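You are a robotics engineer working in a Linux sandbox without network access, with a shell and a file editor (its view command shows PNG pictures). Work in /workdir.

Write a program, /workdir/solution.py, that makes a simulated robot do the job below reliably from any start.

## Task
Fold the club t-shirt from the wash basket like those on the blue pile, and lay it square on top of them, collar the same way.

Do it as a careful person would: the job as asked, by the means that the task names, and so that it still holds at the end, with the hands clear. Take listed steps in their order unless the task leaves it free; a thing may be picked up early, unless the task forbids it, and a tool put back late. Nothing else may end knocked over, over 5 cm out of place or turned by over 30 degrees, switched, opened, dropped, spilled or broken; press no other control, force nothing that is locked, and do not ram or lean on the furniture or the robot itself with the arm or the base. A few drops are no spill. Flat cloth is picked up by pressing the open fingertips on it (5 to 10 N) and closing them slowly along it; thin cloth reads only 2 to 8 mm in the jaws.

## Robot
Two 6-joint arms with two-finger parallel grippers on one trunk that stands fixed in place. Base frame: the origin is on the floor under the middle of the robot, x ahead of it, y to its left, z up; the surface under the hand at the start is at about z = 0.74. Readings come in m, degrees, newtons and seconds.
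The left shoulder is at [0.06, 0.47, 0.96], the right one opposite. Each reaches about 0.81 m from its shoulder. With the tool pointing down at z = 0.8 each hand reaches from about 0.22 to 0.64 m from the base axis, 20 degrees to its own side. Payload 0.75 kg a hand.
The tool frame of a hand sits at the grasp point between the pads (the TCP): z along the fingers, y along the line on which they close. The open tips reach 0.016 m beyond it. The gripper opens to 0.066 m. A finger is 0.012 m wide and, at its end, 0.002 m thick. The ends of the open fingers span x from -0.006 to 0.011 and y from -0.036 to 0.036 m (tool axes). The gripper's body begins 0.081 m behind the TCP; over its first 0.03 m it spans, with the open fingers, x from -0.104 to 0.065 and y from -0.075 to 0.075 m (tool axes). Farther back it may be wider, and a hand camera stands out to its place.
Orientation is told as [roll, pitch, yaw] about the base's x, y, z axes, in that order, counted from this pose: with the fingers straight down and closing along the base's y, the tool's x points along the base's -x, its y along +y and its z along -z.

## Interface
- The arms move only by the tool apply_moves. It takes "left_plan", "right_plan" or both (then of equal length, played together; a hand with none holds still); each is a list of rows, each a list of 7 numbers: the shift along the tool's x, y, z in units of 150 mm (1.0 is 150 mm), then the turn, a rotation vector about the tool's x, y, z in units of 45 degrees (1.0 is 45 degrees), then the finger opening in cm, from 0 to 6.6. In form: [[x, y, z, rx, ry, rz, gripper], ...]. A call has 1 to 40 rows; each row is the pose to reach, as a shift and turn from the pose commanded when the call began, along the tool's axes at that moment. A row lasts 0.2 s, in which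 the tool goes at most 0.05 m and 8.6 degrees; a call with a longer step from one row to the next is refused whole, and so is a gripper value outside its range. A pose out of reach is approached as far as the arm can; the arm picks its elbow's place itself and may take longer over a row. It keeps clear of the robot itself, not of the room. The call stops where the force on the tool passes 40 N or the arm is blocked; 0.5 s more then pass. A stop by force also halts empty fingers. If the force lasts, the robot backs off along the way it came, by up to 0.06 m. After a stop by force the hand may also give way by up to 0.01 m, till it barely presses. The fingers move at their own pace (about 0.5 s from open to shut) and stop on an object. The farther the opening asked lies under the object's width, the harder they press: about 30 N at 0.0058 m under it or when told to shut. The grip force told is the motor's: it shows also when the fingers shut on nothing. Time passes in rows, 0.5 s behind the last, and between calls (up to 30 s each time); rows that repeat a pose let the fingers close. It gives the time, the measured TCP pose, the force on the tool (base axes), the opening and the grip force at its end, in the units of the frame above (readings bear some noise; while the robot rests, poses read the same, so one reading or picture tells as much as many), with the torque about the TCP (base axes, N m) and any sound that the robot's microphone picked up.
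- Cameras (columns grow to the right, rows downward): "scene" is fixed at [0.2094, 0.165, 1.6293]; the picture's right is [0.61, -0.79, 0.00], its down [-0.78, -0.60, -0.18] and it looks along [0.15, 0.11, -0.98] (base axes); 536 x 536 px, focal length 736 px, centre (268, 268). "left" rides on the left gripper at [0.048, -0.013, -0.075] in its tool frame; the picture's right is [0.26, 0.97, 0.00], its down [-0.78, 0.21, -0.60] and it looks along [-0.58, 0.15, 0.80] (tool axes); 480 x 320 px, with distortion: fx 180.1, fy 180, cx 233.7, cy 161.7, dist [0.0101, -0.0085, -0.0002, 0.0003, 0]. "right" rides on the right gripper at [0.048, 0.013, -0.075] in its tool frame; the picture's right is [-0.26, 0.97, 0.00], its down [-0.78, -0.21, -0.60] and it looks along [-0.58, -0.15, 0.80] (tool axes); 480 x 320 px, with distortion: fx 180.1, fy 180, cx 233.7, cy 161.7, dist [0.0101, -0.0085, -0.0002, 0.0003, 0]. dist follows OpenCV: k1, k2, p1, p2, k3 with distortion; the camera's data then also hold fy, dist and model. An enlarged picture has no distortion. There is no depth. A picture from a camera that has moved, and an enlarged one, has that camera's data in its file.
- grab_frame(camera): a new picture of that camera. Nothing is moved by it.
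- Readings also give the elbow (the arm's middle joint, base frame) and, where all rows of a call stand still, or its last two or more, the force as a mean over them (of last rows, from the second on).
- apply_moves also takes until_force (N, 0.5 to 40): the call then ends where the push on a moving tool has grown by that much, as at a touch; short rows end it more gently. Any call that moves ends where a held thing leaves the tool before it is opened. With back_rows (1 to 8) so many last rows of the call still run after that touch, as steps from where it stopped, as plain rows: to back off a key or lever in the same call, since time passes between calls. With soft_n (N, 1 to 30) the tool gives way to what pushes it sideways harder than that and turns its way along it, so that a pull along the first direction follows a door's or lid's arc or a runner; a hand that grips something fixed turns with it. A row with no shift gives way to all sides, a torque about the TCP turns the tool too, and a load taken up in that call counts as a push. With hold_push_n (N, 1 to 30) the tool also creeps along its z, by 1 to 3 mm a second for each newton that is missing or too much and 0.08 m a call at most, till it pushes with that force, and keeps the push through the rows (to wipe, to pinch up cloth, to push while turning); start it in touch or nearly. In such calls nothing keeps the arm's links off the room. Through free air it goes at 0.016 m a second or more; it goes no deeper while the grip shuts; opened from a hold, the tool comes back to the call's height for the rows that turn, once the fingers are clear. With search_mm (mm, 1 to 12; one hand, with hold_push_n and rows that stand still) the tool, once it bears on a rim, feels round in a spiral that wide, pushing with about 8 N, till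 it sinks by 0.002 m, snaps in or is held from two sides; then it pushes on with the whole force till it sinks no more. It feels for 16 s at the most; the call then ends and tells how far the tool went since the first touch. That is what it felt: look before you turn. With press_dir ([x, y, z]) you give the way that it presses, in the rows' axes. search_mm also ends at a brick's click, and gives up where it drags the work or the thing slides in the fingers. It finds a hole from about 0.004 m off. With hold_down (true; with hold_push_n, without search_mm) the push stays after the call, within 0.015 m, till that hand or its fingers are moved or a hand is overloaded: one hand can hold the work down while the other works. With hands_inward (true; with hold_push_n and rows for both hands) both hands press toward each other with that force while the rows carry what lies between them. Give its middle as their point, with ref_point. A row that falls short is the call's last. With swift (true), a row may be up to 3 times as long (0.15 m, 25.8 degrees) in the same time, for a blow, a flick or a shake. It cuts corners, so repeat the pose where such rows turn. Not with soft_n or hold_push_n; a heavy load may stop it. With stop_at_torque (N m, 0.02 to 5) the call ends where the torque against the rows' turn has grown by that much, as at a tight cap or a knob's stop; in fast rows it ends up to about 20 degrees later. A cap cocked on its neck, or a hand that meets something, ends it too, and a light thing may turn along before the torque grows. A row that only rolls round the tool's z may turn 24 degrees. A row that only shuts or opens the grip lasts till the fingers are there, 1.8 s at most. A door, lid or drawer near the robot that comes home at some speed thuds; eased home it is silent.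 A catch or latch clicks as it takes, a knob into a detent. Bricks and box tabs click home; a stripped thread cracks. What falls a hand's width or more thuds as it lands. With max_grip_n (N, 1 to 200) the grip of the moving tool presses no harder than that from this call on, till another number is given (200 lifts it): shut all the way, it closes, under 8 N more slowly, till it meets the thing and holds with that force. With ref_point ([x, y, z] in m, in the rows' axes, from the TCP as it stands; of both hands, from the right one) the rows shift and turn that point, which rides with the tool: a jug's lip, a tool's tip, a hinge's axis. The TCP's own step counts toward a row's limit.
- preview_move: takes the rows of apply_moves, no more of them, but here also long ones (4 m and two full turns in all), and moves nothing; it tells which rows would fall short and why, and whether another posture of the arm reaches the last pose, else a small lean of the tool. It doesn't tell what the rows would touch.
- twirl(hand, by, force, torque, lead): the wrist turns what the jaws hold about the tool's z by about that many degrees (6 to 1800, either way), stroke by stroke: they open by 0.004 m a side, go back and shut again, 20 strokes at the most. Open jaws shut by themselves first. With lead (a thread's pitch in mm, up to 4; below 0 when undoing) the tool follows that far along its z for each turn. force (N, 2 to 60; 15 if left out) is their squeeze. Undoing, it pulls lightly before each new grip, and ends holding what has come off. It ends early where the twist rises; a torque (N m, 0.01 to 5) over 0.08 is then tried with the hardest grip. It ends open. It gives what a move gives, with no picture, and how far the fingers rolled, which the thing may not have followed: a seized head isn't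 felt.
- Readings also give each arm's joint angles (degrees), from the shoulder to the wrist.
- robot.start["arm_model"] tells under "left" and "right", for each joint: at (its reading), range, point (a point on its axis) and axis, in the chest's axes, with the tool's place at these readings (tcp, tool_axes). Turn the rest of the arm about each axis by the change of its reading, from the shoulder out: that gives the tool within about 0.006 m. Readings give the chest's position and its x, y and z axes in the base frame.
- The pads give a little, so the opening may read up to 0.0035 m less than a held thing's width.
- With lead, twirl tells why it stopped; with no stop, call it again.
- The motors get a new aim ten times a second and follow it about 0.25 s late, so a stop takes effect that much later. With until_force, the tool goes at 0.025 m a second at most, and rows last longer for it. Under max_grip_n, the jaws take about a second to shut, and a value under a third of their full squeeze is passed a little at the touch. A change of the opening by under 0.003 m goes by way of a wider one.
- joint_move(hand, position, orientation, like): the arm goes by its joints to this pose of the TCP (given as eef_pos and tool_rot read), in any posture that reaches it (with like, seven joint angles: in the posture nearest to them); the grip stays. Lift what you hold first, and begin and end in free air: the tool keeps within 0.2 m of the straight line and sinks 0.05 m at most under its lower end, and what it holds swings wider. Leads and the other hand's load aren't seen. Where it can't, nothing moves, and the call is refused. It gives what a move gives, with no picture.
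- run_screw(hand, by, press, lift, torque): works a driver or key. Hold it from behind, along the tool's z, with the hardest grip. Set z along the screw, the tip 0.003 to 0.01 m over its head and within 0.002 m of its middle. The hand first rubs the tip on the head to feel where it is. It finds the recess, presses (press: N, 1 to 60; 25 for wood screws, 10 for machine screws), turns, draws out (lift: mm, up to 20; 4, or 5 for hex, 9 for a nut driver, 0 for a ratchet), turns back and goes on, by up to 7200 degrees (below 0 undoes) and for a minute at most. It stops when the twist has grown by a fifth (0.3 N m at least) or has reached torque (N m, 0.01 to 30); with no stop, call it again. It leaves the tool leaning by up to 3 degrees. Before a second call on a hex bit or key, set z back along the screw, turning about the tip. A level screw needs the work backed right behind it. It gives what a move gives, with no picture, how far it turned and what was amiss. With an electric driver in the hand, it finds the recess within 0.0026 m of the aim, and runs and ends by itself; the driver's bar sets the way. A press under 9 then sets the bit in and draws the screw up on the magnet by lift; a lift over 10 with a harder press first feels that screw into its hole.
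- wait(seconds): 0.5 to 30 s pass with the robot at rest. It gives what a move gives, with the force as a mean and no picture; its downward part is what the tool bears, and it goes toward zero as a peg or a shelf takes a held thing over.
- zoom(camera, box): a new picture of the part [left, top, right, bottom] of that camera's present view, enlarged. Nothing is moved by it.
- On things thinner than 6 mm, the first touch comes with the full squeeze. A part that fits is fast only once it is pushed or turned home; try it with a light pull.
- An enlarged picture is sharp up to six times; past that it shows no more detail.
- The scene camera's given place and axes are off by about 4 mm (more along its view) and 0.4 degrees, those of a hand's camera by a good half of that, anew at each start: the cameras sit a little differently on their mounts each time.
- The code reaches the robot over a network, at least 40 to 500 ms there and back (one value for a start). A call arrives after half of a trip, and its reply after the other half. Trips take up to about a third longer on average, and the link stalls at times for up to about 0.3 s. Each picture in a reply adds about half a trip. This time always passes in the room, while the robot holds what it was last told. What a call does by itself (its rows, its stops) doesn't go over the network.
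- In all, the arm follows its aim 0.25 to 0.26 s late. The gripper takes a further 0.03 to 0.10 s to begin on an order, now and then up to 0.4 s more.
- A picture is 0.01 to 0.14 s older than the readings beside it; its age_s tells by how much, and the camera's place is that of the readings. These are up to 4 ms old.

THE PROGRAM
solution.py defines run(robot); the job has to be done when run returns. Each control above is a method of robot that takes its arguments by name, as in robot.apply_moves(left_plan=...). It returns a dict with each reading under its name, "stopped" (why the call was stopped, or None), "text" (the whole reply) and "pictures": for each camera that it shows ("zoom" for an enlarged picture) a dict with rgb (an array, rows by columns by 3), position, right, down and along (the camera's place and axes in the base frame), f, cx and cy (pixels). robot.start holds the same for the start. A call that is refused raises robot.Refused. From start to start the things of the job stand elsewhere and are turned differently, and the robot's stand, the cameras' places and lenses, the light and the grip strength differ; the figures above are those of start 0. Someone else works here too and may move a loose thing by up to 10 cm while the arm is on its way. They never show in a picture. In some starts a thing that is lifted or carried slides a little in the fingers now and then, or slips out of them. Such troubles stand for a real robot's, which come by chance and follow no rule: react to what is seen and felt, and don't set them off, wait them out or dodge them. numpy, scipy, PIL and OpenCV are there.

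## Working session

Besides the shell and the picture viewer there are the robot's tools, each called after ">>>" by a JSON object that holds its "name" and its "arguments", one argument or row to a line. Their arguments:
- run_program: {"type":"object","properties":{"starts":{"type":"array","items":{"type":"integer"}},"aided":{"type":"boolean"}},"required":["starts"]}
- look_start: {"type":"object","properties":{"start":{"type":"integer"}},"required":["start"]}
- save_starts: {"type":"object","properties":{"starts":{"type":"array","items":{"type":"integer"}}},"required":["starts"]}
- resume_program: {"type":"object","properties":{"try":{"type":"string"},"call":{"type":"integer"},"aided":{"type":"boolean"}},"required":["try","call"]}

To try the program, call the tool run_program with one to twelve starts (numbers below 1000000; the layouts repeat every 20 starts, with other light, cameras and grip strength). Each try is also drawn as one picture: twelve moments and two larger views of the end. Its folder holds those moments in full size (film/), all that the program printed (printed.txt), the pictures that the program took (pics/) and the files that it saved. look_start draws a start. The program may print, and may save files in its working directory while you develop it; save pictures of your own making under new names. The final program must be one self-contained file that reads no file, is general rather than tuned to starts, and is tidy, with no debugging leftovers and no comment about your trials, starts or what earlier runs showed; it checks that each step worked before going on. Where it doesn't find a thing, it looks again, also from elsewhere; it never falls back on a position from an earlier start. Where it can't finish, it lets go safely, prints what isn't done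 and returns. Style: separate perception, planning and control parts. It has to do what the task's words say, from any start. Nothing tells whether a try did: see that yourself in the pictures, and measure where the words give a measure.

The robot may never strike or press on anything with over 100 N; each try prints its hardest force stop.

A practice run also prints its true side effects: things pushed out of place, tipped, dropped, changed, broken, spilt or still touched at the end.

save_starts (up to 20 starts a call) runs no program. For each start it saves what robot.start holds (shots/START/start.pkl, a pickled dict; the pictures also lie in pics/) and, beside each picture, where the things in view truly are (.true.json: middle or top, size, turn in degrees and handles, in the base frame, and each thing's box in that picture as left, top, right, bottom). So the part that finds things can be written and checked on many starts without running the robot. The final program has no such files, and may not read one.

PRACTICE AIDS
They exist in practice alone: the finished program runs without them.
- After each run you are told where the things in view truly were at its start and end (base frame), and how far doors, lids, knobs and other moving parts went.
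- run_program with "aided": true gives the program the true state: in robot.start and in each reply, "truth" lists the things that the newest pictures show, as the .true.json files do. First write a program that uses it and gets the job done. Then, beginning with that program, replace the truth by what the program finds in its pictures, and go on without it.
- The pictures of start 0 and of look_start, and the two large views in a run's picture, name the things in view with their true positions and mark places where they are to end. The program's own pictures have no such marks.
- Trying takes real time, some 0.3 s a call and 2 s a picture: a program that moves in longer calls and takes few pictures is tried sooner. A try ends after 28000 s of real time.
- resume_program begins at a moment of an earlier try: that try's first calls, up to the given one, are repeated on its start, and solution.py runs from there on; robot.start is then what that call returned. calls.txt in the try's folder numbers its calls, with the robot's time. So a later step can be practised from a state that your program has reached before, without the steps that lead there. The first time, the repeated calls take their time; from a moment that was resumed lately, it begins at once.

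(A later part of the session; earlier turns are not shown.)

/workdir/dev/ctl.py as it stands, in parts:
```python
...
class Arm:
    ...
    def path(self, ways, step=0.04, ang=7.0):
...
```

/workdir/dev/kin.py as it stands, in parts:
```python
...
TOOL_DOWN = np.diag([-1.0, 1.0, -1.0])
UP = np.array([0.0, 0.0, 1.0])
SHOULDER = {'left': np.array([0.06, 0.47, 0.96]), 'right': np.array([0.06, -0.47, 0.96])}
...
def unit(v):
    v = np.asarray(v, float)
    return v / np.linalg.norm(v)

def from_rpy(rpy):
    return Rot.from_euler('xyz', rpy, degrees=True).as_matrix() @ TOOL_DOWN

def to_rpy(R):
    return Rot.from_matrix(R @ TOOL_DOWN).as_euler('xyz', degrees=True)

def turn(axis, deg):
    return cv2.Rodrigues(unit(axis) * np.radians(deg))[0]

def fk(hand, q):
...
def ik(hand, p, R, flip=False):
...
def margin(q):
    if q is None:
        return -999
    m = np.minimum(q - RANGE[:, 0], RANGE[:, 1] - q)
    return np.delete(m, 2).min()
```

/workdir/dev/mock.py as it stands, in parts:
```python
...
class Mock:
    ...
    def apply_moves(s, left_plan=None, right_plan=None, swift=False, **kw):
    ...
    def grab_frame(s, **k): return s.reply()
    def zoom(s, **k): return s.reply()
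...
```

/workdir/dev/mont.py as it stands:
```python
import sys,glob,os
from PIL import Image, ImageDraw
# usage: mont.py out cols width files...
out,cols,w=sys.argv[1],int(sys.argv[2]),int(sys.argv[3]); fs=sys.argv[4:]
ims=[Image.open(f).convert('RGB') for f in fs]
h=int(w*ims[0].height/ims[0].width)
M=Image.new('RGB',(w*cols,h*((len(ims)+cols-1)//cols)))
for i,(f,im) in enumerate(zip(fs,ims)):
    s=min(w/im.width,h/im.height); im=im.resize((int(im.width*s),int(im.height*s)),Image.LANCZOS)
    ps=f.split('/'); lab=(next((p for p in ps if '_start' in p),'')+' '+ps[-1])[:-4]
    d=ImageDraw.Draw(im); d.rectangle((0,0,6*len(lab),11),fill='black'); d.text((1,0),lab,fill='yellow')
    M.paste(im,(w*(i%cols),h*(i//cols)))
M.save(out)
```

View /workdir/runs/009_start5/film.png

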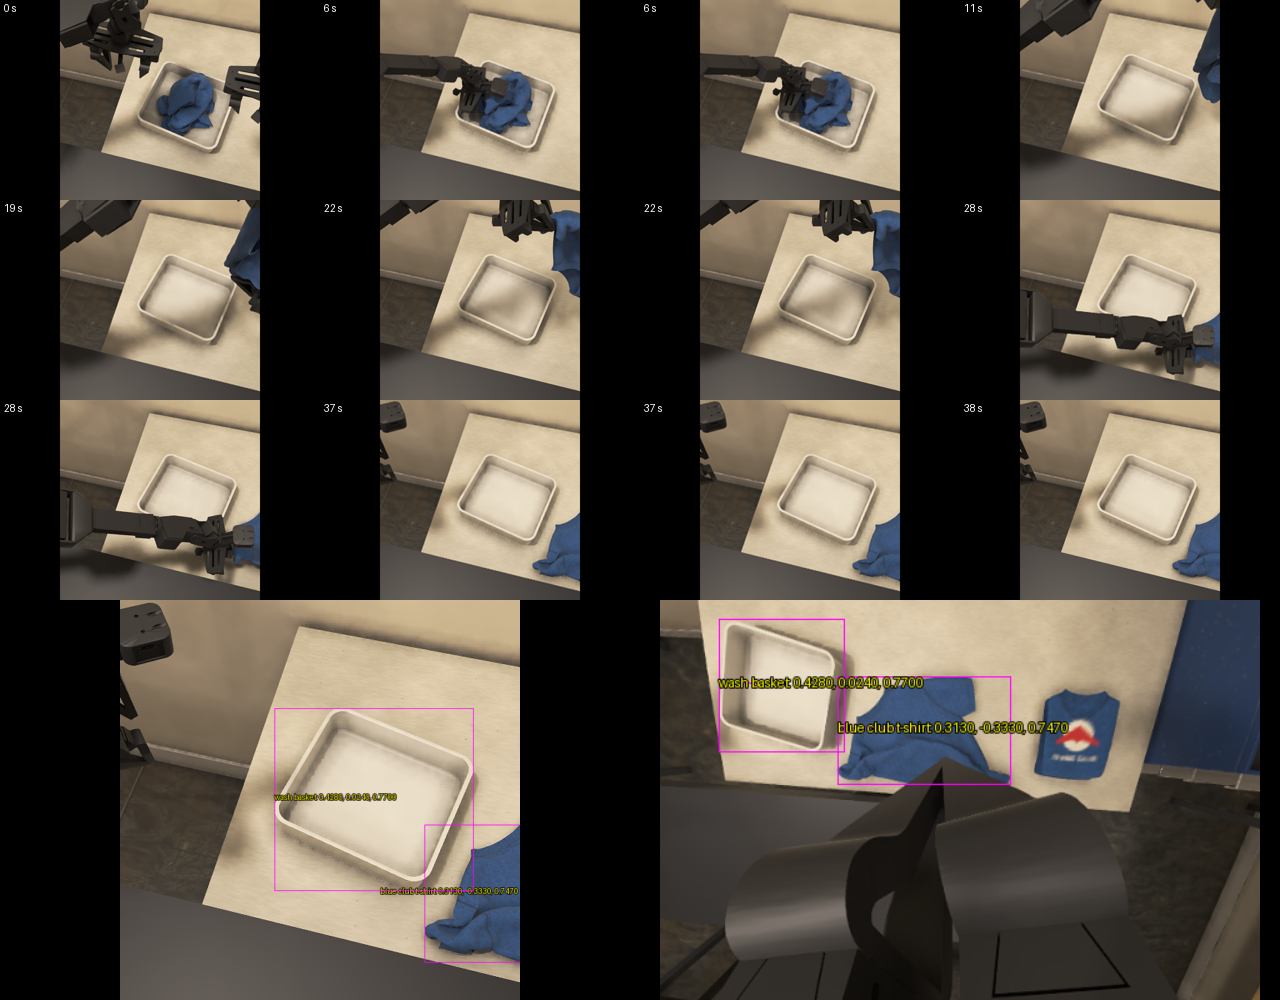

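View /workdir/runs/013_start5/film.png

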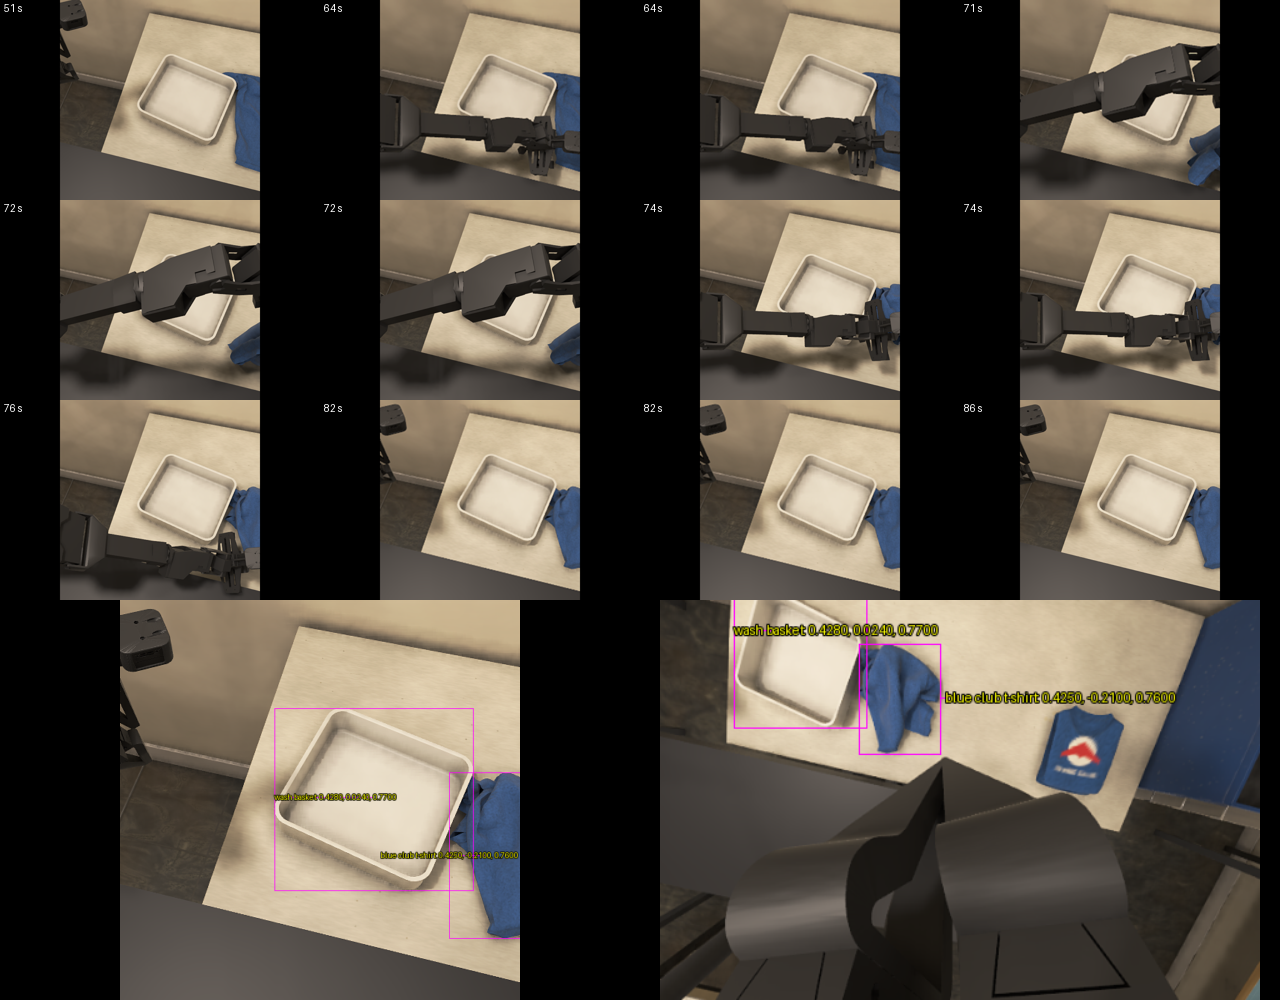

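```bash
cd /workdir
cat > dev/rb.py <<'E'
import time, os
from kin import *
TABLE_Z = 0.74
_log = None
def log(*a):
    global _log
    if _log is None: _log = open('log.txt', 'w')
    print(*a, file=_log, flush=True)
def start_no():
    return int(os.environ.get('START') or os.getcwd().split('_start')[1].split('_')[0])
def angle(a, b):
    return np.degrees(np.arccos(np.clip((np.sum(a * b) - 1) / 2, -1, 1)))
def heading(deg):
    return np.array([np.cos(np.radians(deg)), np.sin(np.radians(deg))])
def bearing(v):
    return np.degrees(np.arctan2(v[1], v[0]))
def wrap(deg, period=360):
    return (deg + period / 2) % period - period / 2
def at(xy, h):
    return np.array([xy[0], xy[1], TABLE_Z + h])
def pointing(yaw, tilt=0.0):
    return turn(UP, yaw) @ turn([0, -1, 0], tilt) @ TOOL_DOWN
class OutOfReach(Exception): pass
def easy(hand, p, R, m=3):
    q = ik(hand, p, R)
    return q is not None and margin(q) > m and q[3] > 20 + 2 * m and q[5] > 8 + 2 * m and abs(q[4]) < 120 - 3 * m
def tip_drop(R, g):
    """How far the lowest point of the fingertips lies under the TCP."""
    return -min((R @ [x, y, 0.016])[2] for x in (-0.006, 0.006) for y in (-g / 200, g / 200))

class Arm:
    def __init__(self, robot, hand):
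        self.robot, self.hand = robot, hand
        self.read(robot.start)
        self.p, self.R = self.pos + [0, 0, 0.006], self.rot.copy()
        if robot.start['clock'] == 0: self.R = TOOL_DOWN.copy()
        self.g = 6.6 if self.gap > 0.02 else 0.0
    def read(self, r):
        h = self.hand
        self.pos = np.array(r[h + '_eef_pos']); self.rot = from_rpy(r[h + '_tool_rot'])
        self.gap = r[h + '_finger_gap']; self.force = np.array(r[h + '_ft_force']); self.q = np.array(r[h + '_joint angles'])
    def az(self, p):
        return bearing(np.array(p[:2]) - SHOULDER[self.hand][:2])
    def row(self, p, R, g):
        if not easy(self.hand, p, R, 0): raise OutOfReach(self.hand, p, ik(self.hand, p, R))
        return [float(v) for v in (*(self.R.T @ (p - self.p) / 0.15), *(Rot.from_matrix(self.R.T @ R).as_rotvec(degrees=True) / 45), g)]
    def lean(self, p, R):
        if easy(self.hand, p, R): return R
        ok = [t for t in range(-40, 150, 3) if easy(self.hand, p, pointing(self.az(p), t))]
        if ok:
            ax = np.cross(R[:, 2], pointing(self.az(p), np.median(ok))[:, 2])
            for a in range(130):
                Q = turn(ax, a) @ R
                if easy(self.hand, p, Q): return Q
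        raise OutOfReach(self.hand, p)
    def level(self, p, yaw, slack=60, side=None, rise=0.05):
        """Orientation with a level closing line, as upright and as near the yaw as reach allows."""
        side = self.az(p) if side is None else side
        yaw = side + wrap(yaw - side, 180)
        tries = sorted(((d, t) for d in range(-slack, slack + 1, 5) for t in range(-42, 43, 2)), key=lambda c: c[0] ** 2 * 2 + c[1] ** 2)
        for d, t in tries:
            R = pointing(yaw + d, t)
            if easy(self.hand, p, R, 6) and easy(self.hand, p + rise * UP, R, 5): return R
        raise OutOfReach(self.hand, p, 'level')
    def line(self, start, goal, n):
        p0, R0, g0 = start
        p1, R1, g1 = [s if v is None else v for s, v in zip(start, (*goal, None, None))]
        rv = Rot.from_matrix(R0.T @ self.lean(p1, R1)).as_rotvec()
        out = []
        for s in np.arange(1, n + 1) / n:
            p = p0 + (p1 - p0) * s
            out.append((p, self.lean(p, R0 @ Rot.from_rotvec(rv * s).as_matrix()), g1))
        return out
    def arc(self, p, R, g=None, step=0.09, ang=20):
        q0, q1 = ik(self.hand, self.p, self.R), ik(self.hand, p, R)
        if q0 is None: q0 = self.q
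        if margin(q1) < 0: raise OutOfReach(self.hand, p, q1)
        g = self.g if g is None else g
        for n in range(1, 80):
            out = [(*fk(self.hand, q0 + (q1 - q0) * k / n), g) for k in range(1, n)] + [(np.array(p, float), R, g)]
            if coarseness([self.pose] + out, step, ang) <= 1: return out
    @property
    def pose(self): return self.p, self.R, self.g

def coarseness(poses, step, ang):
    return max(max(np.linalg.norm(b[0] - a[0]) / step, angle(a[1], b[1]) / ang) for a, b in zip(poses, poses[1:]))

def play(paths, **kw):
    n = max(len(p) for p in paths.values())
    paths = {a: p + [p[-1]] * (n - len(p)) for a, p in paths.items()}
    robot = next(iter(paths)).robot
    for i in range(0, n, 40):
        t = time.time()
        r = robot.apply_moves(**{a.hand + '_plan': [a.row(*x) for x in p[i:i + 40]] for a, p in paths.items()}, **kw)
        short = bool(r['stopped']) or 'out of reach' in r['text']
        extra = [l for l in r['text'].split('\n') if not l.startswith(('left_', 'right_', 'chest', 'clock')) and 'joints allow' not in l]
        for a, p in paths.items():
            a.read(r); a.p, a.R, a.g = p[i:i + 40][-1]
            log(f"{r['clock']:.1f} {a.hand[0]} {a.p.round(3)} e{((a.pos-a.p)*1000).round(0).astype(int)} F{a.force.round().astype(int)} tilt {np.degrees(np.arccos(-a.R[2,2].clip(-1,1))):.0f} gap {a.gap*1000:.1f} t{time.time()-t:.0f}", r['stopped'] or '', *extra)
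            if short: a.p, a.R = a.pos.copy(), a.rot.copy()
        if short: return False
    return True

def move(goals, step=0.04, ang=8.0, **kw):
    """goals: {arm: [(p, R, g), ...]}, the same number for each arm; None keeps a value."""
    paths = {a: [a.pose] for a in goals}
    for leg in zip(*goals.values()):
        n = 1
        while True:
            parts = {a: a.line(paths[a][-1], w, n) for a, w in zip(goals, leg)}
            c = max(coarseness([paths[a][-1]] + parts[a], step, ang) for a in goals)
            if c <= 1: break
            if n > 80: raise OutOfReach('jump')
            n = max(n + 1, int(n * c))
        for a in goals: paths[a] += parts[a]
    return play({a: p[1:] for a, p in paths.items()}, **kw)

def travel(goals):
    return play({a: a.arc(*w) for a, w in goals.items()}, swift=True)

def hover(spots, g, h=0.03):
    """spots: {arm: (p, R)}"""
    travel({a: (p + (h + 0.06) * UP, a.lean(p + (h + 0.06) * UP, R), g) for a, (p, R) in spots.items()})
    move({a: [(p + h * UP, R)] for a, (p, R) in spots.items()}, step=0.03)

def pinch(grips, g=4.0, side=None):
    """grips: {arm: (xy, yaw)}"""
    spots = {}
    for a, (xy, yaw) in grips.items():
        R = a.level(at(xy, 0.016), yaw, side=side and side.get(a))
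        spots[a] = (at(xy, tip_drop(R, g) + 0.002), R)
    hover(spots, g, 0.025)
    lag = {a: a.pos - a.p for a in spots}; free = {a: a.force[2] for a in spots}
    move({a: [(p - lag[a] - 0.003 * UP,)] for a, (p, R) in spots.items()}, step=0.012)
    for _ in range(4):
        more = [a for a in spots if a.force[2] - free[a] < 4]
        if not more: break
        move({a: [(a.p - 0.003 * UP,)] for a in more})
    move({a: [(None, None, 0.0)] for a in spots})
    return lag

def thing(r, name):
    return next((t for t in r.get('truth', []) if t['name'].startswith(name)), None)
def tr(robot, cams=('scene', 'right', 'left'), tag=''):
    for c in cams:
        s = thing(robot.grab_frame(camera=c), 'blue club')
        if s:
            log(tag, 'corners', s['own_corners'], 'neck', s['neck'], 'open', s['lies_open'], 'top', s['top_z']); return s
def look(robot, A, y=-0.25, tag=''):
    travel({A: (*fk('right', [A.az([0.45, y]), -18, 0, 54, 0, 117, 168]), 0.0)})
    s = tr(robot, ('right',), tag); robot.zoom(camera='right', box=[90, 0, 390, 200]); return s
def save_state(arms):
    log('STATE', {a.hand: (a.p.round(5).tolist(), to_rpy(a.R).round(3).tolist(), a.g) for a in arms})
def set_state(arms, st):
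    for a in arms: a.p, a.R, a.g = np.array(st[a.hand][0]), from_rpy(st[a.hand][1]), st[a.hand][2]
E
cat > solution.py <<'E'
import sys; sys.path.insert(0,'/workdir/dev')
from rb import *
def rim(c,yaw): return np.array(c[:2])-0.112*heading(yaw+90)
def carry(a,c0,y0,way,lift):
    p=at(rim(c0,y0),0.042); side=-90 if a.hand=='left' else 90
    R=a.level(p,y0,0,side); hover({a:(p,R)},5.0,0.05); lag=a.pos-a.p
    move({a:[(p-lag,),(None,None,0.0)]},step=0.025)
    goals=[(a.p+lift*UP,)]+[(at(rim(c,y),0.042+lift)-lag,turn(UP,y-y0)@R) for c,y in way]
    move({a:goals},step=0.03); a.robot.grab_frame(camera=a.hand)
    move({a:[(a.p-lift*UP,),(None,None,4.0),(a.p+(0.09-lift)*UP,)]},step=0.025)
    log('basket',thing(a.robot.grab_frame(camera=a.hand),'wash'),'want',way[-1])
def drag(A,end,d,length=0.5):
    top=at(end-d*length,0.56)
    move({A:[(at(A.p[:2],0.2),)]},step=0.048)
    R=A.lean(top,pointing(A.az(top)))
    play({A:A.arc(top,R,None,0.048,8.3)})
    e=at(end,0.035)
    move({A:[(top-0.05*UP,),(e,A.level(e,bearing(d))),(None,None,4.0),(e+0.08*UP,)]},step=0.045)
def run(robot):
    A=Arm(robot,'right'); L=Arm(robot,'left'); n=start_no()
    near,end={0:(.225,.39),5:(.175,.24),18:(.225,.09),3:(.175,.14),10:(.225,.29),2:(.225,.09)}[n%20]
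    lift=0.05 if n%20 in(0,18,3) else 0.008
    b=thing(robot.start,'wash'); c=np.array(b['centre'][:2]); yaw=b['yaw']
    hy=min(end-0.09,0.12); park=np.array([near+0.465,hy-0.61])
    if c[1]>0.0:
        travel({A:(at([0.35,-0.35],0.3),pointing(20),5.0)})
        carry(L,c,yaw,[([0.42,0.0],-90)],lift); c=np.array([0.42,0.0]); yaw=-90
        travel({L:(at([0.35,0.35],0.3),pointing(-20),5.0)})
    carry(A,c,yaw,[([park[0]-0.04,-0.28],-90),(park,-90)],lift)
    p=at(park,0.07); R=A.level(p,0); hover({A:(p,R)},6.0,0.06); robot.grab_frame(camera='right')
    move({A:[(p,),(None,None,0.0)]},step=0.025)
    e=np.array([0.38,min(hy,0.05)]); d=heading(105)
    drag(A,e-0.1*d,d,0.4)
    for k in range(2):
        s=look(robot,A); C=np.array(s['own_corners'])[:,:2]; i=np.argmin(C@d); log('pick',i)
        if hasattr(robot,'mock'): C[i]=e-0.45*d
        pinch({A:(C[i]+0.02*d,bearing(d))})
        drag(A,e,d)
    look(robot,A); save_state([L,A])
E
python3 -W ignore dev/mock.py 0 5 18 3 10 2
```

```text
0 ok 86
5 ok 83
18 ok 73
3 ok 72
10 ok 84
2 ok 72
```

>>> {"name": "run_program", "arguments": {
  "starts": [0,5,18,3,10,2],
  "aided": true
}}

```text
start 0: the program ran to its end; ended at 82 s after 46 calls; force stops 1, the hardest at 40 N; side effects: none; picture: runs/015_start0/film.png
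truly, at the start (base frame, m): blue club t-shirt middle [0.428, 0.219, 0.776], its own corners (two of the hem, then the upper outer ends) [[0.397, 0.19, 0.746], [0.416, 0.246, 0.745], [0.411, 0.309, 0.745], [0.458, 0.166, 0.745]], the middle of its top edge [0.451, 0.279, 0.769], 19% lying open; wash basket middle [0.419, 0.222, 0.77], turned -99.0 degrees
truly, at the end (base frame, m): blue club t-shirt middle [0.44, -0.123, 0.758], its own corners (two of the hem, then the upper outer ends) [[0.463, -0.269, 0.745], [0.409, -0.21, 0.742], [0.411, -0.14, 0.741], [0.54, -0.206, 0.741]], the middle of its top edge [0.373, -0.076, 0.745], 28% lying open

start 5: the program ran to its end; ended at 89 s after 46 calls; force stops 0; side effects: none; picture: runs/015_start5/film.png
truly, at the start (base frame, m): blue club t-shirt middle [0.411, 0.015, 0.776], its own corners (two of the hem, then the upper outer ends) [[0.379, -0.013, 0.746], [0.4, 0.042, 0.745], [0.397, 0.105, 0.745], [0.439, -0.039, 0.745]], the middle of its top edge [0.436, 0.074, 0.769], 20% lying open; wash basket middle [0.402, 0.018, 0.77], turned -101.0 degrees
truly, at the end (base frame, m): blue club t-shirt middle [0.445, -0.14, 0.759], its own corners (two of the hem, then the upper outer ends) [[0.453, -0.269, 0.746], [0.384, -0.223, 0.742], [0.425, -0.151, 0.742], [0.546, -0.235, 0.741]], the middle of its top edge [0.402, -0.126, 0.743], 27% lying open

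start 18: the program ran to its end; ended at 70 s after 37 calls; force stops 1, the hardest at 41 N; side effects: none; picture: runs/015_start18/film.png
truly, at the start (base frame, m): blue club t-shirt middle [0.409, -0.151, 0.776], its own corners (two of the hem, then the upper outer ends) [[0.384, -0.185, 0.746], [0.393, -0.127, 0.745], [0.377, -0.065, 0.745], [0.448, -0.198, 0.745]], the middle of its top edge [0.421, -0.088, 0.769], 20% lying open; wash basket middle [0.4, -0.15, 0.77], turned -89.0 degrees
truly, at the end (base frame, m): blue club t-shirt middle [0.399, -0.098, 0.768], its own corners (two of the hem, then the upper outer ends) [[0.38, -0.141, 0.746], [0.382, -0.079, 0.745], [0.359, -0.012, 0.746], [0.45, -0.145, 0.745]], the middle of its top edge [0.413, -0.04, 0.752], 21% lying open; wash basket middle [0.394, -0.1, 0.77], turned -83.0 degrees

start 3: the program ran to its end; ended at 67 s after 37 calls; force stops 2, the hardest at 42 N; side effects: none; picture: runs/015_start3/film.png
truly, at the start (base frame, m): blue club t-shirt middle [0.437, -0.104, 0.776], its own corners (two of the hem, then the upper outer ends) [[0.399, -0.122, 0.746], [0.435, -0.075, 0.745], [0.45, -0.014, 0.745], [0.449, -0.165, 0.745]], the middle of its top edge [0.478, -0.055, 0.769], 20% lying open; wash basket middle [0.429, -0.099, 0.77], turned -117.0 degrees
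truly, at the end (base frame, m): blue club t-shirt middle [0.435, -0.116, 0.758], its own corners (two of the hem, then the upper outer ends) [[0.478, -0.256, 0.742], [0.413, -0.22, 0.742], [0.416, -0.155, 0.741], [0.543, -0.196, 0.745]], the middle of its top edge [0.388, -0.111, 0.748], 29% lying open

start 10: the program ran to its end; ended at 91 s after 48 calls; force stops 0; side effects: none; picture: runs/015_start10/film.png
truly, at the start (base frame, m): blue club t-shirt middle [0.462, 0.105, 0.776], its own corners (two of the hem, then the upper outer ends) [[0.43, 0.076, 0.746], [0.451, 0.132, 0.745], [0.448, 0.195, 0.745], [0.491, 0.05, 0.745]], the middle of its top edge [0.487, 0.164, 0.769], 20% lying open; wash basket middle [0.453, 0.108, 0.77], turned -100.0 degrees
truly, at the end (base frame, m): blue club t-shirt middle [0.445, -0.13, 0.759], its own corners (two of the hem, then the upper outer ends) [[0.419, -0.26, 0.742], [0.408, -0.213, 0.742], [0.407, -0.143, 0.75], [0.531, -0.191, 0.741]], the middle of its top edge [0.373, -0.099, 0.742], 27% lying open

start 2: the program ran to its end; ended at 69 s after 37 calls; force stops 0; side effects: none; picture: runs/015_start2/film.png
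truly, at the start (base frame, m): blue club t-shirt middle [0.466, -0.097, 0.776], its own corners (two of the hem, then the upper outer ends) [[0.449, -0.136, 0.746], [0.445, -0.078, 0.745], [0.414, -0.022, 0.745], [0.515, -0.134, 0.745]], the middle of its top edge [0.463, -0.033, 0.769], 20% lying open; wash basket middle [0.456, -0.098, 0.77], turned -75.0 degrees
truly, at the end (base frame, m): blue club t-shirt middle [0.428, -0.163, 0.759], its own corners (two of the hem, then the upper outer ends) [[0.483, -0.284, 0.742], [0.436, -0.285, 0.742], [0.425, -0.217, 0.741], [0.52, -0.18, 0.741]], the middle of its top edge [0.368, -0.175, 0.753], 23% lying open
```

```bash
cd /workdir && cut -c1-200 runs/015_start0/log.txt; grep -h -i -B1 -A1 'force\|stop' runs/015_start{18,3}/log.txt | cut -c1-250; grep basket runs/015_*/log.txt | sed 's/.name.: .wash basket., //; s/.size.*yaw/yaw/; s/.foot.*want/want/'; python3 dev/mont.py pics/m.png 4 400 runs/015_start{0,5,10,2}/pics/*zoom.png
```

```text
1.6 r [ 0.35 -0.35  1.04] e[6 3 0] F[1 0 1] tilt 0 gap 49.9 t1 
3.2 l [0.308 0.24  0.892] e[ 0  1 -3] F[1 0 0] tilt 0 gap 49.9 t1 
4.4 l [0.308 0.24  0.832] e[ 1  1 -2] F[ 0 -1  0] tilt 0 gap 49.9 t1 
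6.3 l [0.307 0.239 0.784] e[ 1  2 -3] F[2 0 6] tilt 0 gap 2.5 t12 
8.9 l [ 0.307 -0.001  0.834] e[ -3   9 -13] F[-1  4 -2] tilt 0 gap 2.5 t27 
11.5 l [ 0.307 -0.001  0.874] e[ -2   8 -25] F[ 0  0 -1] tilt 0 gap 39.6 t23 
basket {'name': 'wash basket', 'centre': [0.419, 0.002, 0.77], 'size': [0.25, 0.23, 0.06], 'yaw': -89.0, 'tilt': 0, 'foot_top_z': [0.74, 0.8]} want ([0.42, 0.0], -90)
13.5 l [0.35 0.35 1.04] e[ 0 -4 -6] F[2 0 1] tilt 0 gap 49.7 t3 
15.3 r [0.308 0.    0.892] e[-7 -7 -3] F[-2 -2  0] tilt 0 gap 49.9 t1 
16.6 r [0.308 0.    0.832] e[-4 -1  2] F[0 1 0] tilt 0 gap 49.9 t1 
18.6 r [0.312 0.001 0.78 ] e[-3 -2  0] F[-1  0  4] tilt 0 gap 2.5 t9 
23.8 r [ 0.582 -0.489  0.83 ] e[ -4   2 -10] F[-3  0 -3] tilt 0 gap 2.5 t48 
26.4 r [ 0.582 -0.489  0.87 ] e[ -4   2 -19] F[ 0  0 -1] tilt 0 gap 39.6 t20 
basket {'name': 'wash basket', 'centre': [0.696, -0.497, 0.77], 'size': [0.25, 0.23, 0.06], 'yaw': -90.0, 'tilt': 0, 'foot_top_z': [0.74, 0.8]} want (array([ 0.69, -0.49]), -90)
28.3 r [ 0.69 -0.49  0.93] e[  0   0 -16] F[1 0 1] tilt 16 gap 59.6 t1 
29.5 r [ 0.69 -0.49  0.87] e[ 3  1 -2] F[1 0 1] tilt 12 gap 59.6 t1 
32.8 r [ 0.69 -0.49  0.81] e[-2  1 -8] F[-4  0  1] tilt 12 gap 7.1 t26 
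34.2 r [ 0.69 -0.49  0.94] e[ -2   1 -30] F[ 4  0 -1] tilt 16 gap 7.1 t16 
36.8 r [ 0.509 -0.433  1.3  ] e[ 12  -1 -13] F[ 1  0 -2] tilt 37 gap 7.1 t18 
41.4 r [ 0.406 -0.047  0.855] e[ -7  -6 -21] F[ 0  0 -1] tilt 0 gap 39.8 t40 
44.6 r [ 0.261 -0.356  1.329] e[8 1 0] F[-1  0 -2] tilt 27 gap 0.0 t7 
 corners [[0.463, -0.269, 0.745], [0.409, -0.21, 0.742], [0.411, -0.14, 0.741], [0.54, -0.206, 0.741]] neck [0.373, -0.076, 0.745] open 0.28 top 0.797
pick 0
47.0 r [ 0.491 -0.365  0.843] e[1 3 3] F[0 1 0] tilt 0 gap 40.0 t1 
48.3 r [ 0.491 -0.365  0.783] e[2 4 3] F[1 0 1] tilt 0 gap 40.0 t1 
49.6 r [ 0.49  -0.369  0.752] e[1 4 5] F[-2  1 10] tilt 0 gap 40.3 t1 
50.6 r [ 0.49  -0.369  0.752] e[-7  2  4] F[-11  -1  16] tilt 0 gap 0.0 t1 
52.0 r [ 0.49  -0.369  0.94 ] e[ -3   2 -12] F[ 0  0 -2] tilt 0 gap 0.0 t1 
54.8 r [ 0.509 -0.433  1.3  ] e[ 13   5 -14] F[ 0  0 -2] tilt 37 gap 0.0 t2 
59.9 r [0.38  0.05  0.855] e[ -5  -5 -26] F[ 0  0 -1] tilt 10 gap 40.0 t4 
63.3 r [ 0.261 -0.356  1.329] e[ 5 -1  2] F[1 1 2] tilt 27 gap 0.0 t3 
 corners [[0.463, -0.269, 0.745], [0.409, -0.21, 0.742], [0.411, -0.14, 0.741], [0.54, -0.206, 0.741]] neck [0.373, -0.076, 0.745] open 0.28 top 0.797
pick 0
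65.7 r [ 0.491 -0.365  0.843] e[3 6 2] F[1 0 0] tilt 0 gap 40.0 t2 
66.9 r [ 0.491 -0.365  0.783] e[0 5 2] F[1 0 1] tilt 0 gap 40.0 t1 
68.1 r [ 0.492 -0.37   0.753] e[0 4 4] F[-1  1  7] tilt 0 gap 40.3 t1 
69.1 r [ 0.492 -0.37   0.753] e[-9  1  3] F[1 0 1] tilt 0 gap 0.0 t1 stopped in row 1 (right hand): the force on the tool passed its limit at 40 N (the readings are from after the stop); the commanded
70.5 r [ 0.483 -0.369  0.94 ] e[ -2  -1 -13] F[-1 -1  0] tilt 2 gap 0.0 t1  stops so far: 1, the hardest at 40 N
73.4 r [ 0.509 -0.433  1.3  ] e[ 6  5 -6] F[0 0 0] tilt 37 gap 0.0 t2  stops so far: 1, the hardest at 40 N
78.4 r [0.38  0.05  0.855] e[  1  -8 -24] F[ 0 -1 -1] tilt 10 gap 40.0 t4  stops so far: 1, the hardest at 40 N
81.7 r [ 0.261 -0.356  1.329] e[-3  1  4] F[0 0 3] tilt 27 gap 0.0 t3  stops so far: 1, the hardest at 40 N
 corners [[0.463, -0.269, 0.745], [0.409, -0.21, 0.742], [0.411, -0.14, 0.741], [0.54, -0.206, 0.741]] neck [0.373, -0.076, 0.745] open 0.28 top 0.797
STATE {'left': ([0.35, 0.35, 1.04], [0.0, 0.0, -20.0], 5.0), 'right': ([0.26123, -0.35648, 1.32855], [6.047, 26.364, -137.155], 0.0)}
5.1 r [ 0.286 -0.15   0.783] e[ 2 -2 -2] F[0 1 7] tilt 0 gap 2.4 t14 
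7.4 r [ 0.576 -0.608  0.833] e[-191  406  -10] F[2 1 0] tilt 0 gap 0.0 t24 stopped in row 8 (right hand): the held thing left the tool; the commanded pose is now the measured one stopped in row 8 (right hand): the held thing left the tool; the comman
10.2 r [ 0.384 -0.203  0.863] e[-4 -3 -4] F[-1  0 -1] tilt 2 gap 39.9 t23 
--
55.1 r [ 0.49  -0.415  0.745] e[ 3  0 12] F[-2 -1 11] tilt 0 gap 40.3 t1 
56.1 r [ 0.49  -0.415  0.745] e[-7 -2 12] F[1 0 1] tilt 0 gap 15.0 t1 stopped in row 1 (right hand): the force on the tool passed its limit at 41 N (the readings are from after the stop); the commanded pose is now the measured one stops so far: 1, th
57.6 r [ 0.483 -0.417  0.94 ] e[ -4  -1 -11] F[ 1  0 -1] tilt 1 gap 0.0 t1  stops so far: 1, the hardest at 41 N
60.5 r [ 0.509 -0.483  1.3  ] e[ 5  2 -8] F[-1  0 -1] tilt 37 gap 0.0 t3  stops so far: 1, the hardest at 41 N
65.7 r [0.38  0.    0.855] e[  1  -8 -22] F[ 1  0 -1] tilt 0 gap 39.9 t15  stops so far: 1, the hardest at 41 N
69.1 r [ 0.261 -0.356  1.329] e[-1  3  0] F[ 0  0 -1] tilt 27 gap 0.0 t9  stops so far: 1, the hardest at 41 N
 corners [[0.38, -0.141, 0.746], [0.382, -0.079, 0.745], [0.359, -0.012, 0.746], [0.45, -0.145, 0.745]] neck [0.413, -0.04, 0.752] open 0.21 top 0.82
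--
34.9 r [ 0.492 -0.366  0.756] e[-1  1  1] F[-1  0  8] tilt 0 gap 40.3 t1 
35.8 r [ 0.492 -0.366  0.756] e[-14  -1   1] F[-1 -1  1] tilt 0 gap 0.0 t1 stopped in row 1 (right hand): the force on the tool passed its limit at 42 N (the readings are from after the stop); the commanded pose is now the measured one stops so far: 
37.2 r [ 0.478 -0.367  0.94 ] e[-4 -1 -9] F[-1  0 -1] tilt 3 gap 0.0 t1  stops so far: 1, the hardest at 42 N
40.0 r [ 0.509 -0.433  1.3  ] e[  2  -1 -10] F[0 0 0] tilt 37 gap 0.0 t2  stops so far: 1, the hardest at 42 N
45.1 r [0.38  0.05  0.855] e[  0  -6 -21] F[-1 -1  0] tilt 10 gap 39.9 t3  stops so far: 1, the hardest at 42 N
48.3 r [ 0.261 -0.356  1.329] e[-4 -2 -1] F[-1  0  2] tilt 27 gap 0.0 t2  the right wrist leant on something, up to 8 N stops so far: 1, the hardest at 42 N
 corners [[0.478, -0.256, 0.742], [0.413, -0.22, 0.742], [0.416, -0.155, 0.741], [0.543, -0.196, 0.745]] neck [0.388, -0.111, 0.748] open 0.29 top 0.798
pick 0
50.6 r [ 0.491 -0.365  0.843] e[ 4 -1  6] F[0 0 1] tilt 0 gap 39.9 t1  stops so far: 1, the hardest at 42 N
51.9 r [ 0.491 -0.365  0.783] e[ 6 -1  4] F[1 0 1] tilt 0 gap 39.9 t1  stops so far: 1, the hardest at 42 N
53.1 r [ 0.485 -0.364  0.751] e[ 7 -2  6] F[ 0 -1  6] tilt 0 gap 40.3 t1  stops so far: 1, the hardest at 42 N
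54.0 r [ 0.485 -0.364  0.751] e[-5 -5  6] F[0 0 2] tilt 0 gap 0.0 t1 stopped in row 1 (right hand): the force on the tool passed its limit at 40 N (the readings are from after the stop); the commanded pose is now the measured one stops so far: 2, the
55.5 r [ 0.48  -0.369  0.94 ] e[ -4  -1 -11] F[-1  0 -1] tilt 2 gap 0.0 t1  stops so far: 2, the hardest at 42 N
58.3 r [ 0.509 -0.433  1.3  ] e[ 4  0 -7] F[ 0  0 -1] tilt 37 gap 0.0 t2  stops so far: 2, the hardest at 42 N
63.3 r [0.38  0.05  0.855] e[ -1  -7 -21] F[0 0 0] tilt 10 gap 39.9 t3  stops so far: 2, the hardest at 42 N
66.5 r [ 0.261 -0.356  1.329] e[-5 -2  2] F[0 1 2] tilt 27 gap 0.0 t3  stops so far: 2, the hardest at 42 N
 corners [[0.478, -0.256, 0.742], [0.413, -0.22, 0.742], [0.416, -0.155, 0.741], [0.543, -0.196, 0.745]] neck [0.388, -0.111, 0.748] open 0.29 top 0.798
runs/015_start0/log.txt:basket {'centre': [0.419, 0.002, 0.77], yaw': -89.0, 'tilt': 0, want ([0.42, 0.0], -90)
runs/015_start0/log.txt:basket {'centre': [0.696, -0.497, 0.77], yaw': -90.0, 'tilt': 0, want (array([ 0.69, -0.49]), -90)
runs/015_start10/log.txt:basket {'centre': [0.423, 0.012, 0.77], yaw': -86.0, 'tilt': 0, want ([0.42, 0.0], -90)
runs/015_start10/log.txt:basket {'centre': [0.692, -0.493, 0.77], yaw': -95.0, 'tilt': 0, want (array([ 0.69, -0.49]), -90)
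runs/015_start18/log.txt:basket {'centre': [0.399, -0.158, 0.77], yaw': -89.0, 'tilt': 0, want (array([ 0.69, -0.61]), -90)
runs/015_start2/log.txt:basket {'centre': [0.684, -0.584, 0.77], yaw': -83.0, 'tilt': 0, want (array([ 0.69, -0.61]), -90)
runs/015_start3/log.txt:basket {'centre': [0.639, -0.565, 0.77], yaw': -90.0, 'tilt': 0, want (array([ 0.64, -0.56]), -90)
runs/015_start5/log.txt:basket {'centre': [0.42, 0.003, 0.77], yaw': -92.0, 'tilt': 0, want ([0.42, 0.0], -90)
runs/015_start5/log.txt:basket {'centre': [0.639, -0.476, 0.77], yaw': -90.0, 'tilt': 0, want (array([ 0.64, -0.49]), -90)
```

View /workdir/pics/m.png

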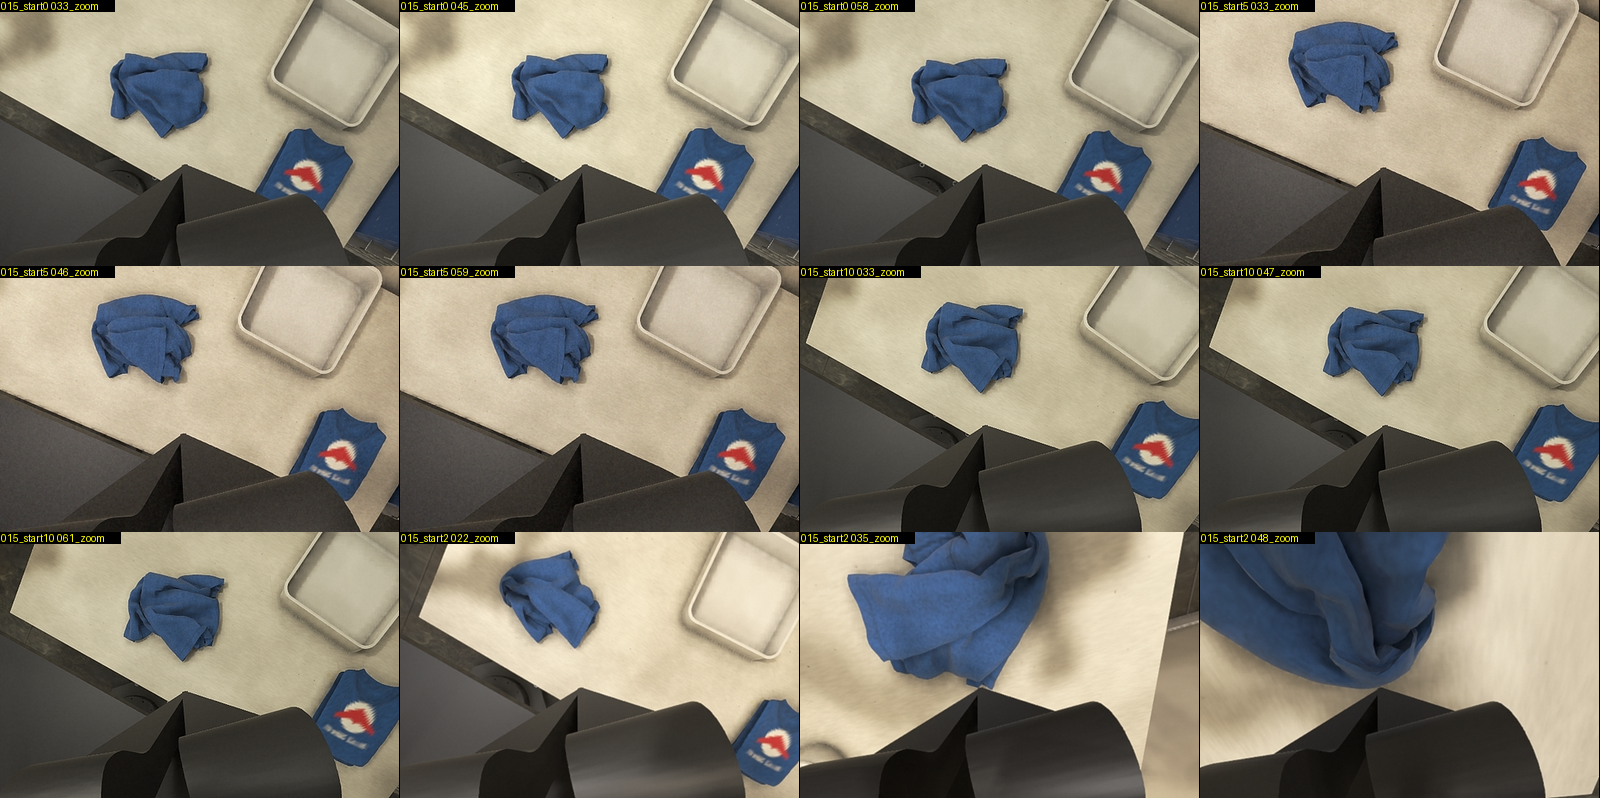

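```bash
cd /workdir
sed -n 9,30p runs/015_start2/log.txt | cut -c1-150
cat > dev/ex.py <<'E'
from rb import *
MOCK=bool(os.environ.get('START'))
TAB={0:(.225,.39),1:(.175,.34),17:(.175,.34),5:(.175,.24),3:(.175,.14),10:(.225,.29),19:(.225,.29),**{k:(.225,.09) for k in (2,7,12,15,18)}}
def rim(c,yaw): return np.array(c[:2])-0.112*heading(yaw+90)
def carry(a,c0,y0,way,lift=0.008):
    p=at(rim(c0,y0),0.042); side=-90 if a.hand=='left' else 90
    R=a.level(p,y0,0,side); hover({a:(p,R)},5.0,0.05); lag=a.pos-a.p
    move({a:[(p-lag,),(None,None,0.0)]},step=0.025)
    goals=[(a.p+lift*UP,)]+[(at(rim(c,y),0.042+lift)-lag,turn(UP,y-y0)@R) for c,y in way]
    e=goals[-1][0]
    move({a:goals+[(e-lift*UP,),(None,None,4.0),(e+(0.09-lift)*UP,)]},step=0.035)
def drag(A,end,d,length=0.5):
    top=at(end-d*length,length+0.08)
    move({A:[(at(A.p[:2],0.25),)]},step=0.048)
    R=A.lean(top,pointing(A.az(top)))
    play({A:A.arc(top,R,None,0.048,8.3)})
    e=at(end,0.03)
    move({A:[(top-0.07*UP,),(e,A.level(e,bearing(d))),(None,None,6.0),(e+0.12*UP+[*(0.03*d),0],)]},step=0.045)
def home(a): return (at([0.33,0.42 if a.hand=='left' else -0.45],0.3),pointing(0),5.0)
def to_diagonal(robot,L,A):
    near,end=TAB[start_no()%20]
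    b=thing(robot.start,'wash'); c=np.array(b['centre'][:2]); yaw=b['yaw']
    hy=min(end-0.09,0.12); park=np.array([near+0.465,hy-0.63])
    travel({L:home(L),A:home(A)})
    if c[1]>0.03:
        carry(L,c,yaw,[([0.42,0.0],-90)]); c=np.array([0.42,0.0]); yaw=-90
        travel({L:home(L)})
    carry(A,c,yaw,[([park[0]-0.04,-0.28],-90),(park,-90)])
    p=at(park,0.07); R=A.level(p,0); hover({A:(p,R)},6.0,0.06)
    move({A:[(p,),(None,None,0.0)]},step=0.025)
    e=np.array([0.38,min(hy,0.05)+0.02]); d=heading(100)
    drag(A,e-0.1*d,d,0.3)
    for k in range(3):
        s=look(robot,A); C=np.array(s['own_corners'])[:,:2]; i=np.argmin(C@d); j=np.argmax(C@d); log('pick',i,j)
        if MOCK: i,j=2,0; C[i]=e-0.47*d; C[j]=e
        if k and j<2 and (C[j]-C[i])@d>0.4: break
        pinch({A:(C[i]+0.022*d,bearing(d)+90)},3.4)
        drag(A,e,d)
    pinch({L:(C[j]-0.025*d,bearing(d)),A:(C[i]+0.025*d,bearing(d))},3.4,{L:-80,A:100})
    return i,j
U=heading(-77); V=heading(13)
def pair(L,A,pl,span,h,tilt=15,g=None):
    return (at(pl,h),pointing(-77,tilt),g),(at(np.array(pl)+span*U,h),pointing(103,tilt),g)
def go2(L,A,ways,**kw): return move({L:[w[0] for w in ways],A:[w[1] for w in ways]},**kw)
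E
cat > solution.py <<'E'
import sys; sys.path.insert(0,'/workdir/dev')
from ex import *
def run(robot):
    A=Arm(robot,'right'); L=Arm(robot,'left')
    i,j=to_diagonal(robot,L,A); sp=np.linalg.norm(L.p-A.p)
    o=np.array([0.28,-0.03])
    go2(L,A,[pair(L,A,o+0.12*V,sp,0.40),pair(L,A,o+0.29*V,sp,0.35),pair(L,A,o+0.29*V,sp,0.31),pair(L,A,o,sp,0.03)])
    move({A:[(None,None,6.0),(A.p+[0,-0.03,0.12],)]})
    s=look(robot,A); C=np.array(s['own_corners'])[:,:2]; nk=np.array(s['neck'][:2])
    sh=nk+0.5*(C[3-j]-nk)
    if MOCK: sh=np.array([0.62,-0.2]); C[j]=o
    d=unit(sh-C[j]); sh=sh+0.015*d
    pinch({A:(sh,bearing(d))},3.4,{A:100}); sp=np.linalg.norm((L.p-A.p)[:2]); log('span',sp)
    go2(L,A,[pair(L,A,o+0.05*V,sp,0.25),pair(L,A,o+0.12*V,sp,0.48)]); tr(robot,('scene',)); robot.grab_frame(camera='left')
    save_state([L,A])
    go2(L,A,[pair(L,A,o+0.27*V+[0,0.03],sp,0.44),pair(L,A,o+0.31*V+[0,0.03],sp,0.37),pair(L,A,o,sp,0.03),pair(L,A,o,sp,0.03,g=6.0),pair(L,A,o-0.03*U,sp+0.06,0.15)])
    travel({L:home(L)}); look(robot,A); save_state([L,A])
E
python3 -W ignore dev/mock.py 0 5 3 2 7 12 15
```

```text
20.8 r [ 0.69 -0.61  0.81] e[ -4   0 -13] F[-3  1  0] tilt 18 gap 6.6 t36 
22.3 r [ 0.69 -0.61  0.94] e[ -4  -2 -34] F[ 1  0 -1] tilt 21 gap 6.4 t17 
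25.1 r [ 0.509 -0.483  1.3  ] e[ 11  -2 -19] F[-1 -1 -1] tilt 37 gap 6.4 t22 
29.9 r [ 0.406 -0.097  0.855] e[ -5  -8 -23] F[ 1  0 -1] tilt 0 gap 40.0 t50 
33.3 r [ 0.261 -0.356  1.329] e[ 6  4 -6] F[-1  1 -2] tilt 27 gap 0.0 t8 
 corners [[0.483, -0.284, 0.742], [0.436, -0.285, 0.742], [0.425, -0.217, 0.741], [0.52, -0.18, 0.741]] neck [0.368, -0.175, 0.753] open 0.23 top 0.79
pick 0
36.4 r [ 0.491 -0.415  0.843] e[-1  3 -2] F[0 1 0] tilt 0 gap 40.0 t2 
37.8 r [ 0.491 -0.415  0.783] e[-1  2 -2] F[0 1 2] tilt 0 gap 40.0 t1 
39.2 r [ 0.493 -0.418  0.757] e[-3  3  0] F[-4  0 10] tilt 0 gap 39.3 t1 
40.4 r [ 0.493 -0.418  0.757] e[ 0  4 -1] F[1 0 5] tilt 0 gap 0.0 t1 
42.2 r [ 0.493 -0.418  0.94 ] e[ -4   3 -19] F[-1  0 -1] tilt 0 gap 0.0 t1 
45.2 r [ 0.509 -0.483  1.3  ] e[ 10   3 -18] F[-1  0 -2] tilt 37 gap 0.0 t2 
49.4 r [0.38  0.    0.855] e[ 11 -64 -34] F[-2 -2  0] tilt 0 gap 0.0 t3  right hand out of reach, approached as far as the arm can: row 17 (row 17: th
51.5 r [ 0.261 -0.356  1.329] e[ 167  214 -311] F[1 0 2] tilt 27 gap 0.0 t2 stopped in row 7 (right hand): the arm was blocked; the commanded pose is 
 corners [[0.483, -0.284, 0.742], [0.436, -0.285, 0.742], [0.425, -0.217, 0.741], [0.52, -0.18, 0.741]] neck [0.368, -0.175, 0.753] open 0.23 top 0.79
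pick 0
54.0 r [ 0.491 -0.415  0.843] e[7 6 1] F[0 1 0] tilt 0 gap 40.0 t1  stops so far: 1
55.4 r [ 0.491 -0.415  0.783] e[ 7  6 -1] F[ 1 -1  1] tilt 0 gap 40.0 t1  stops so far: 1
56.9 r [ 0.484 -0.422  0.756] e[ 8 10  2] F[-1  0  9] tilt 0 gap 39.5 t1  stops so far: 1
58.2 r [ 0.484 -0.422  0.756] e[10 10  1] F[2 1 7] tilt 0 gap 0.0 t1  stops so far: 1
59.8 r [ 0.484 -0.422  0.94 ] e[  1   9 -17] F[ 0  0 -2] tilt 0 gap 0.0 t2  stops so far: 1
0 ok 108
5 ok 98
3 ok 98
2 ok 98
7 ok 98
12 ok 98
15 ok 98
```

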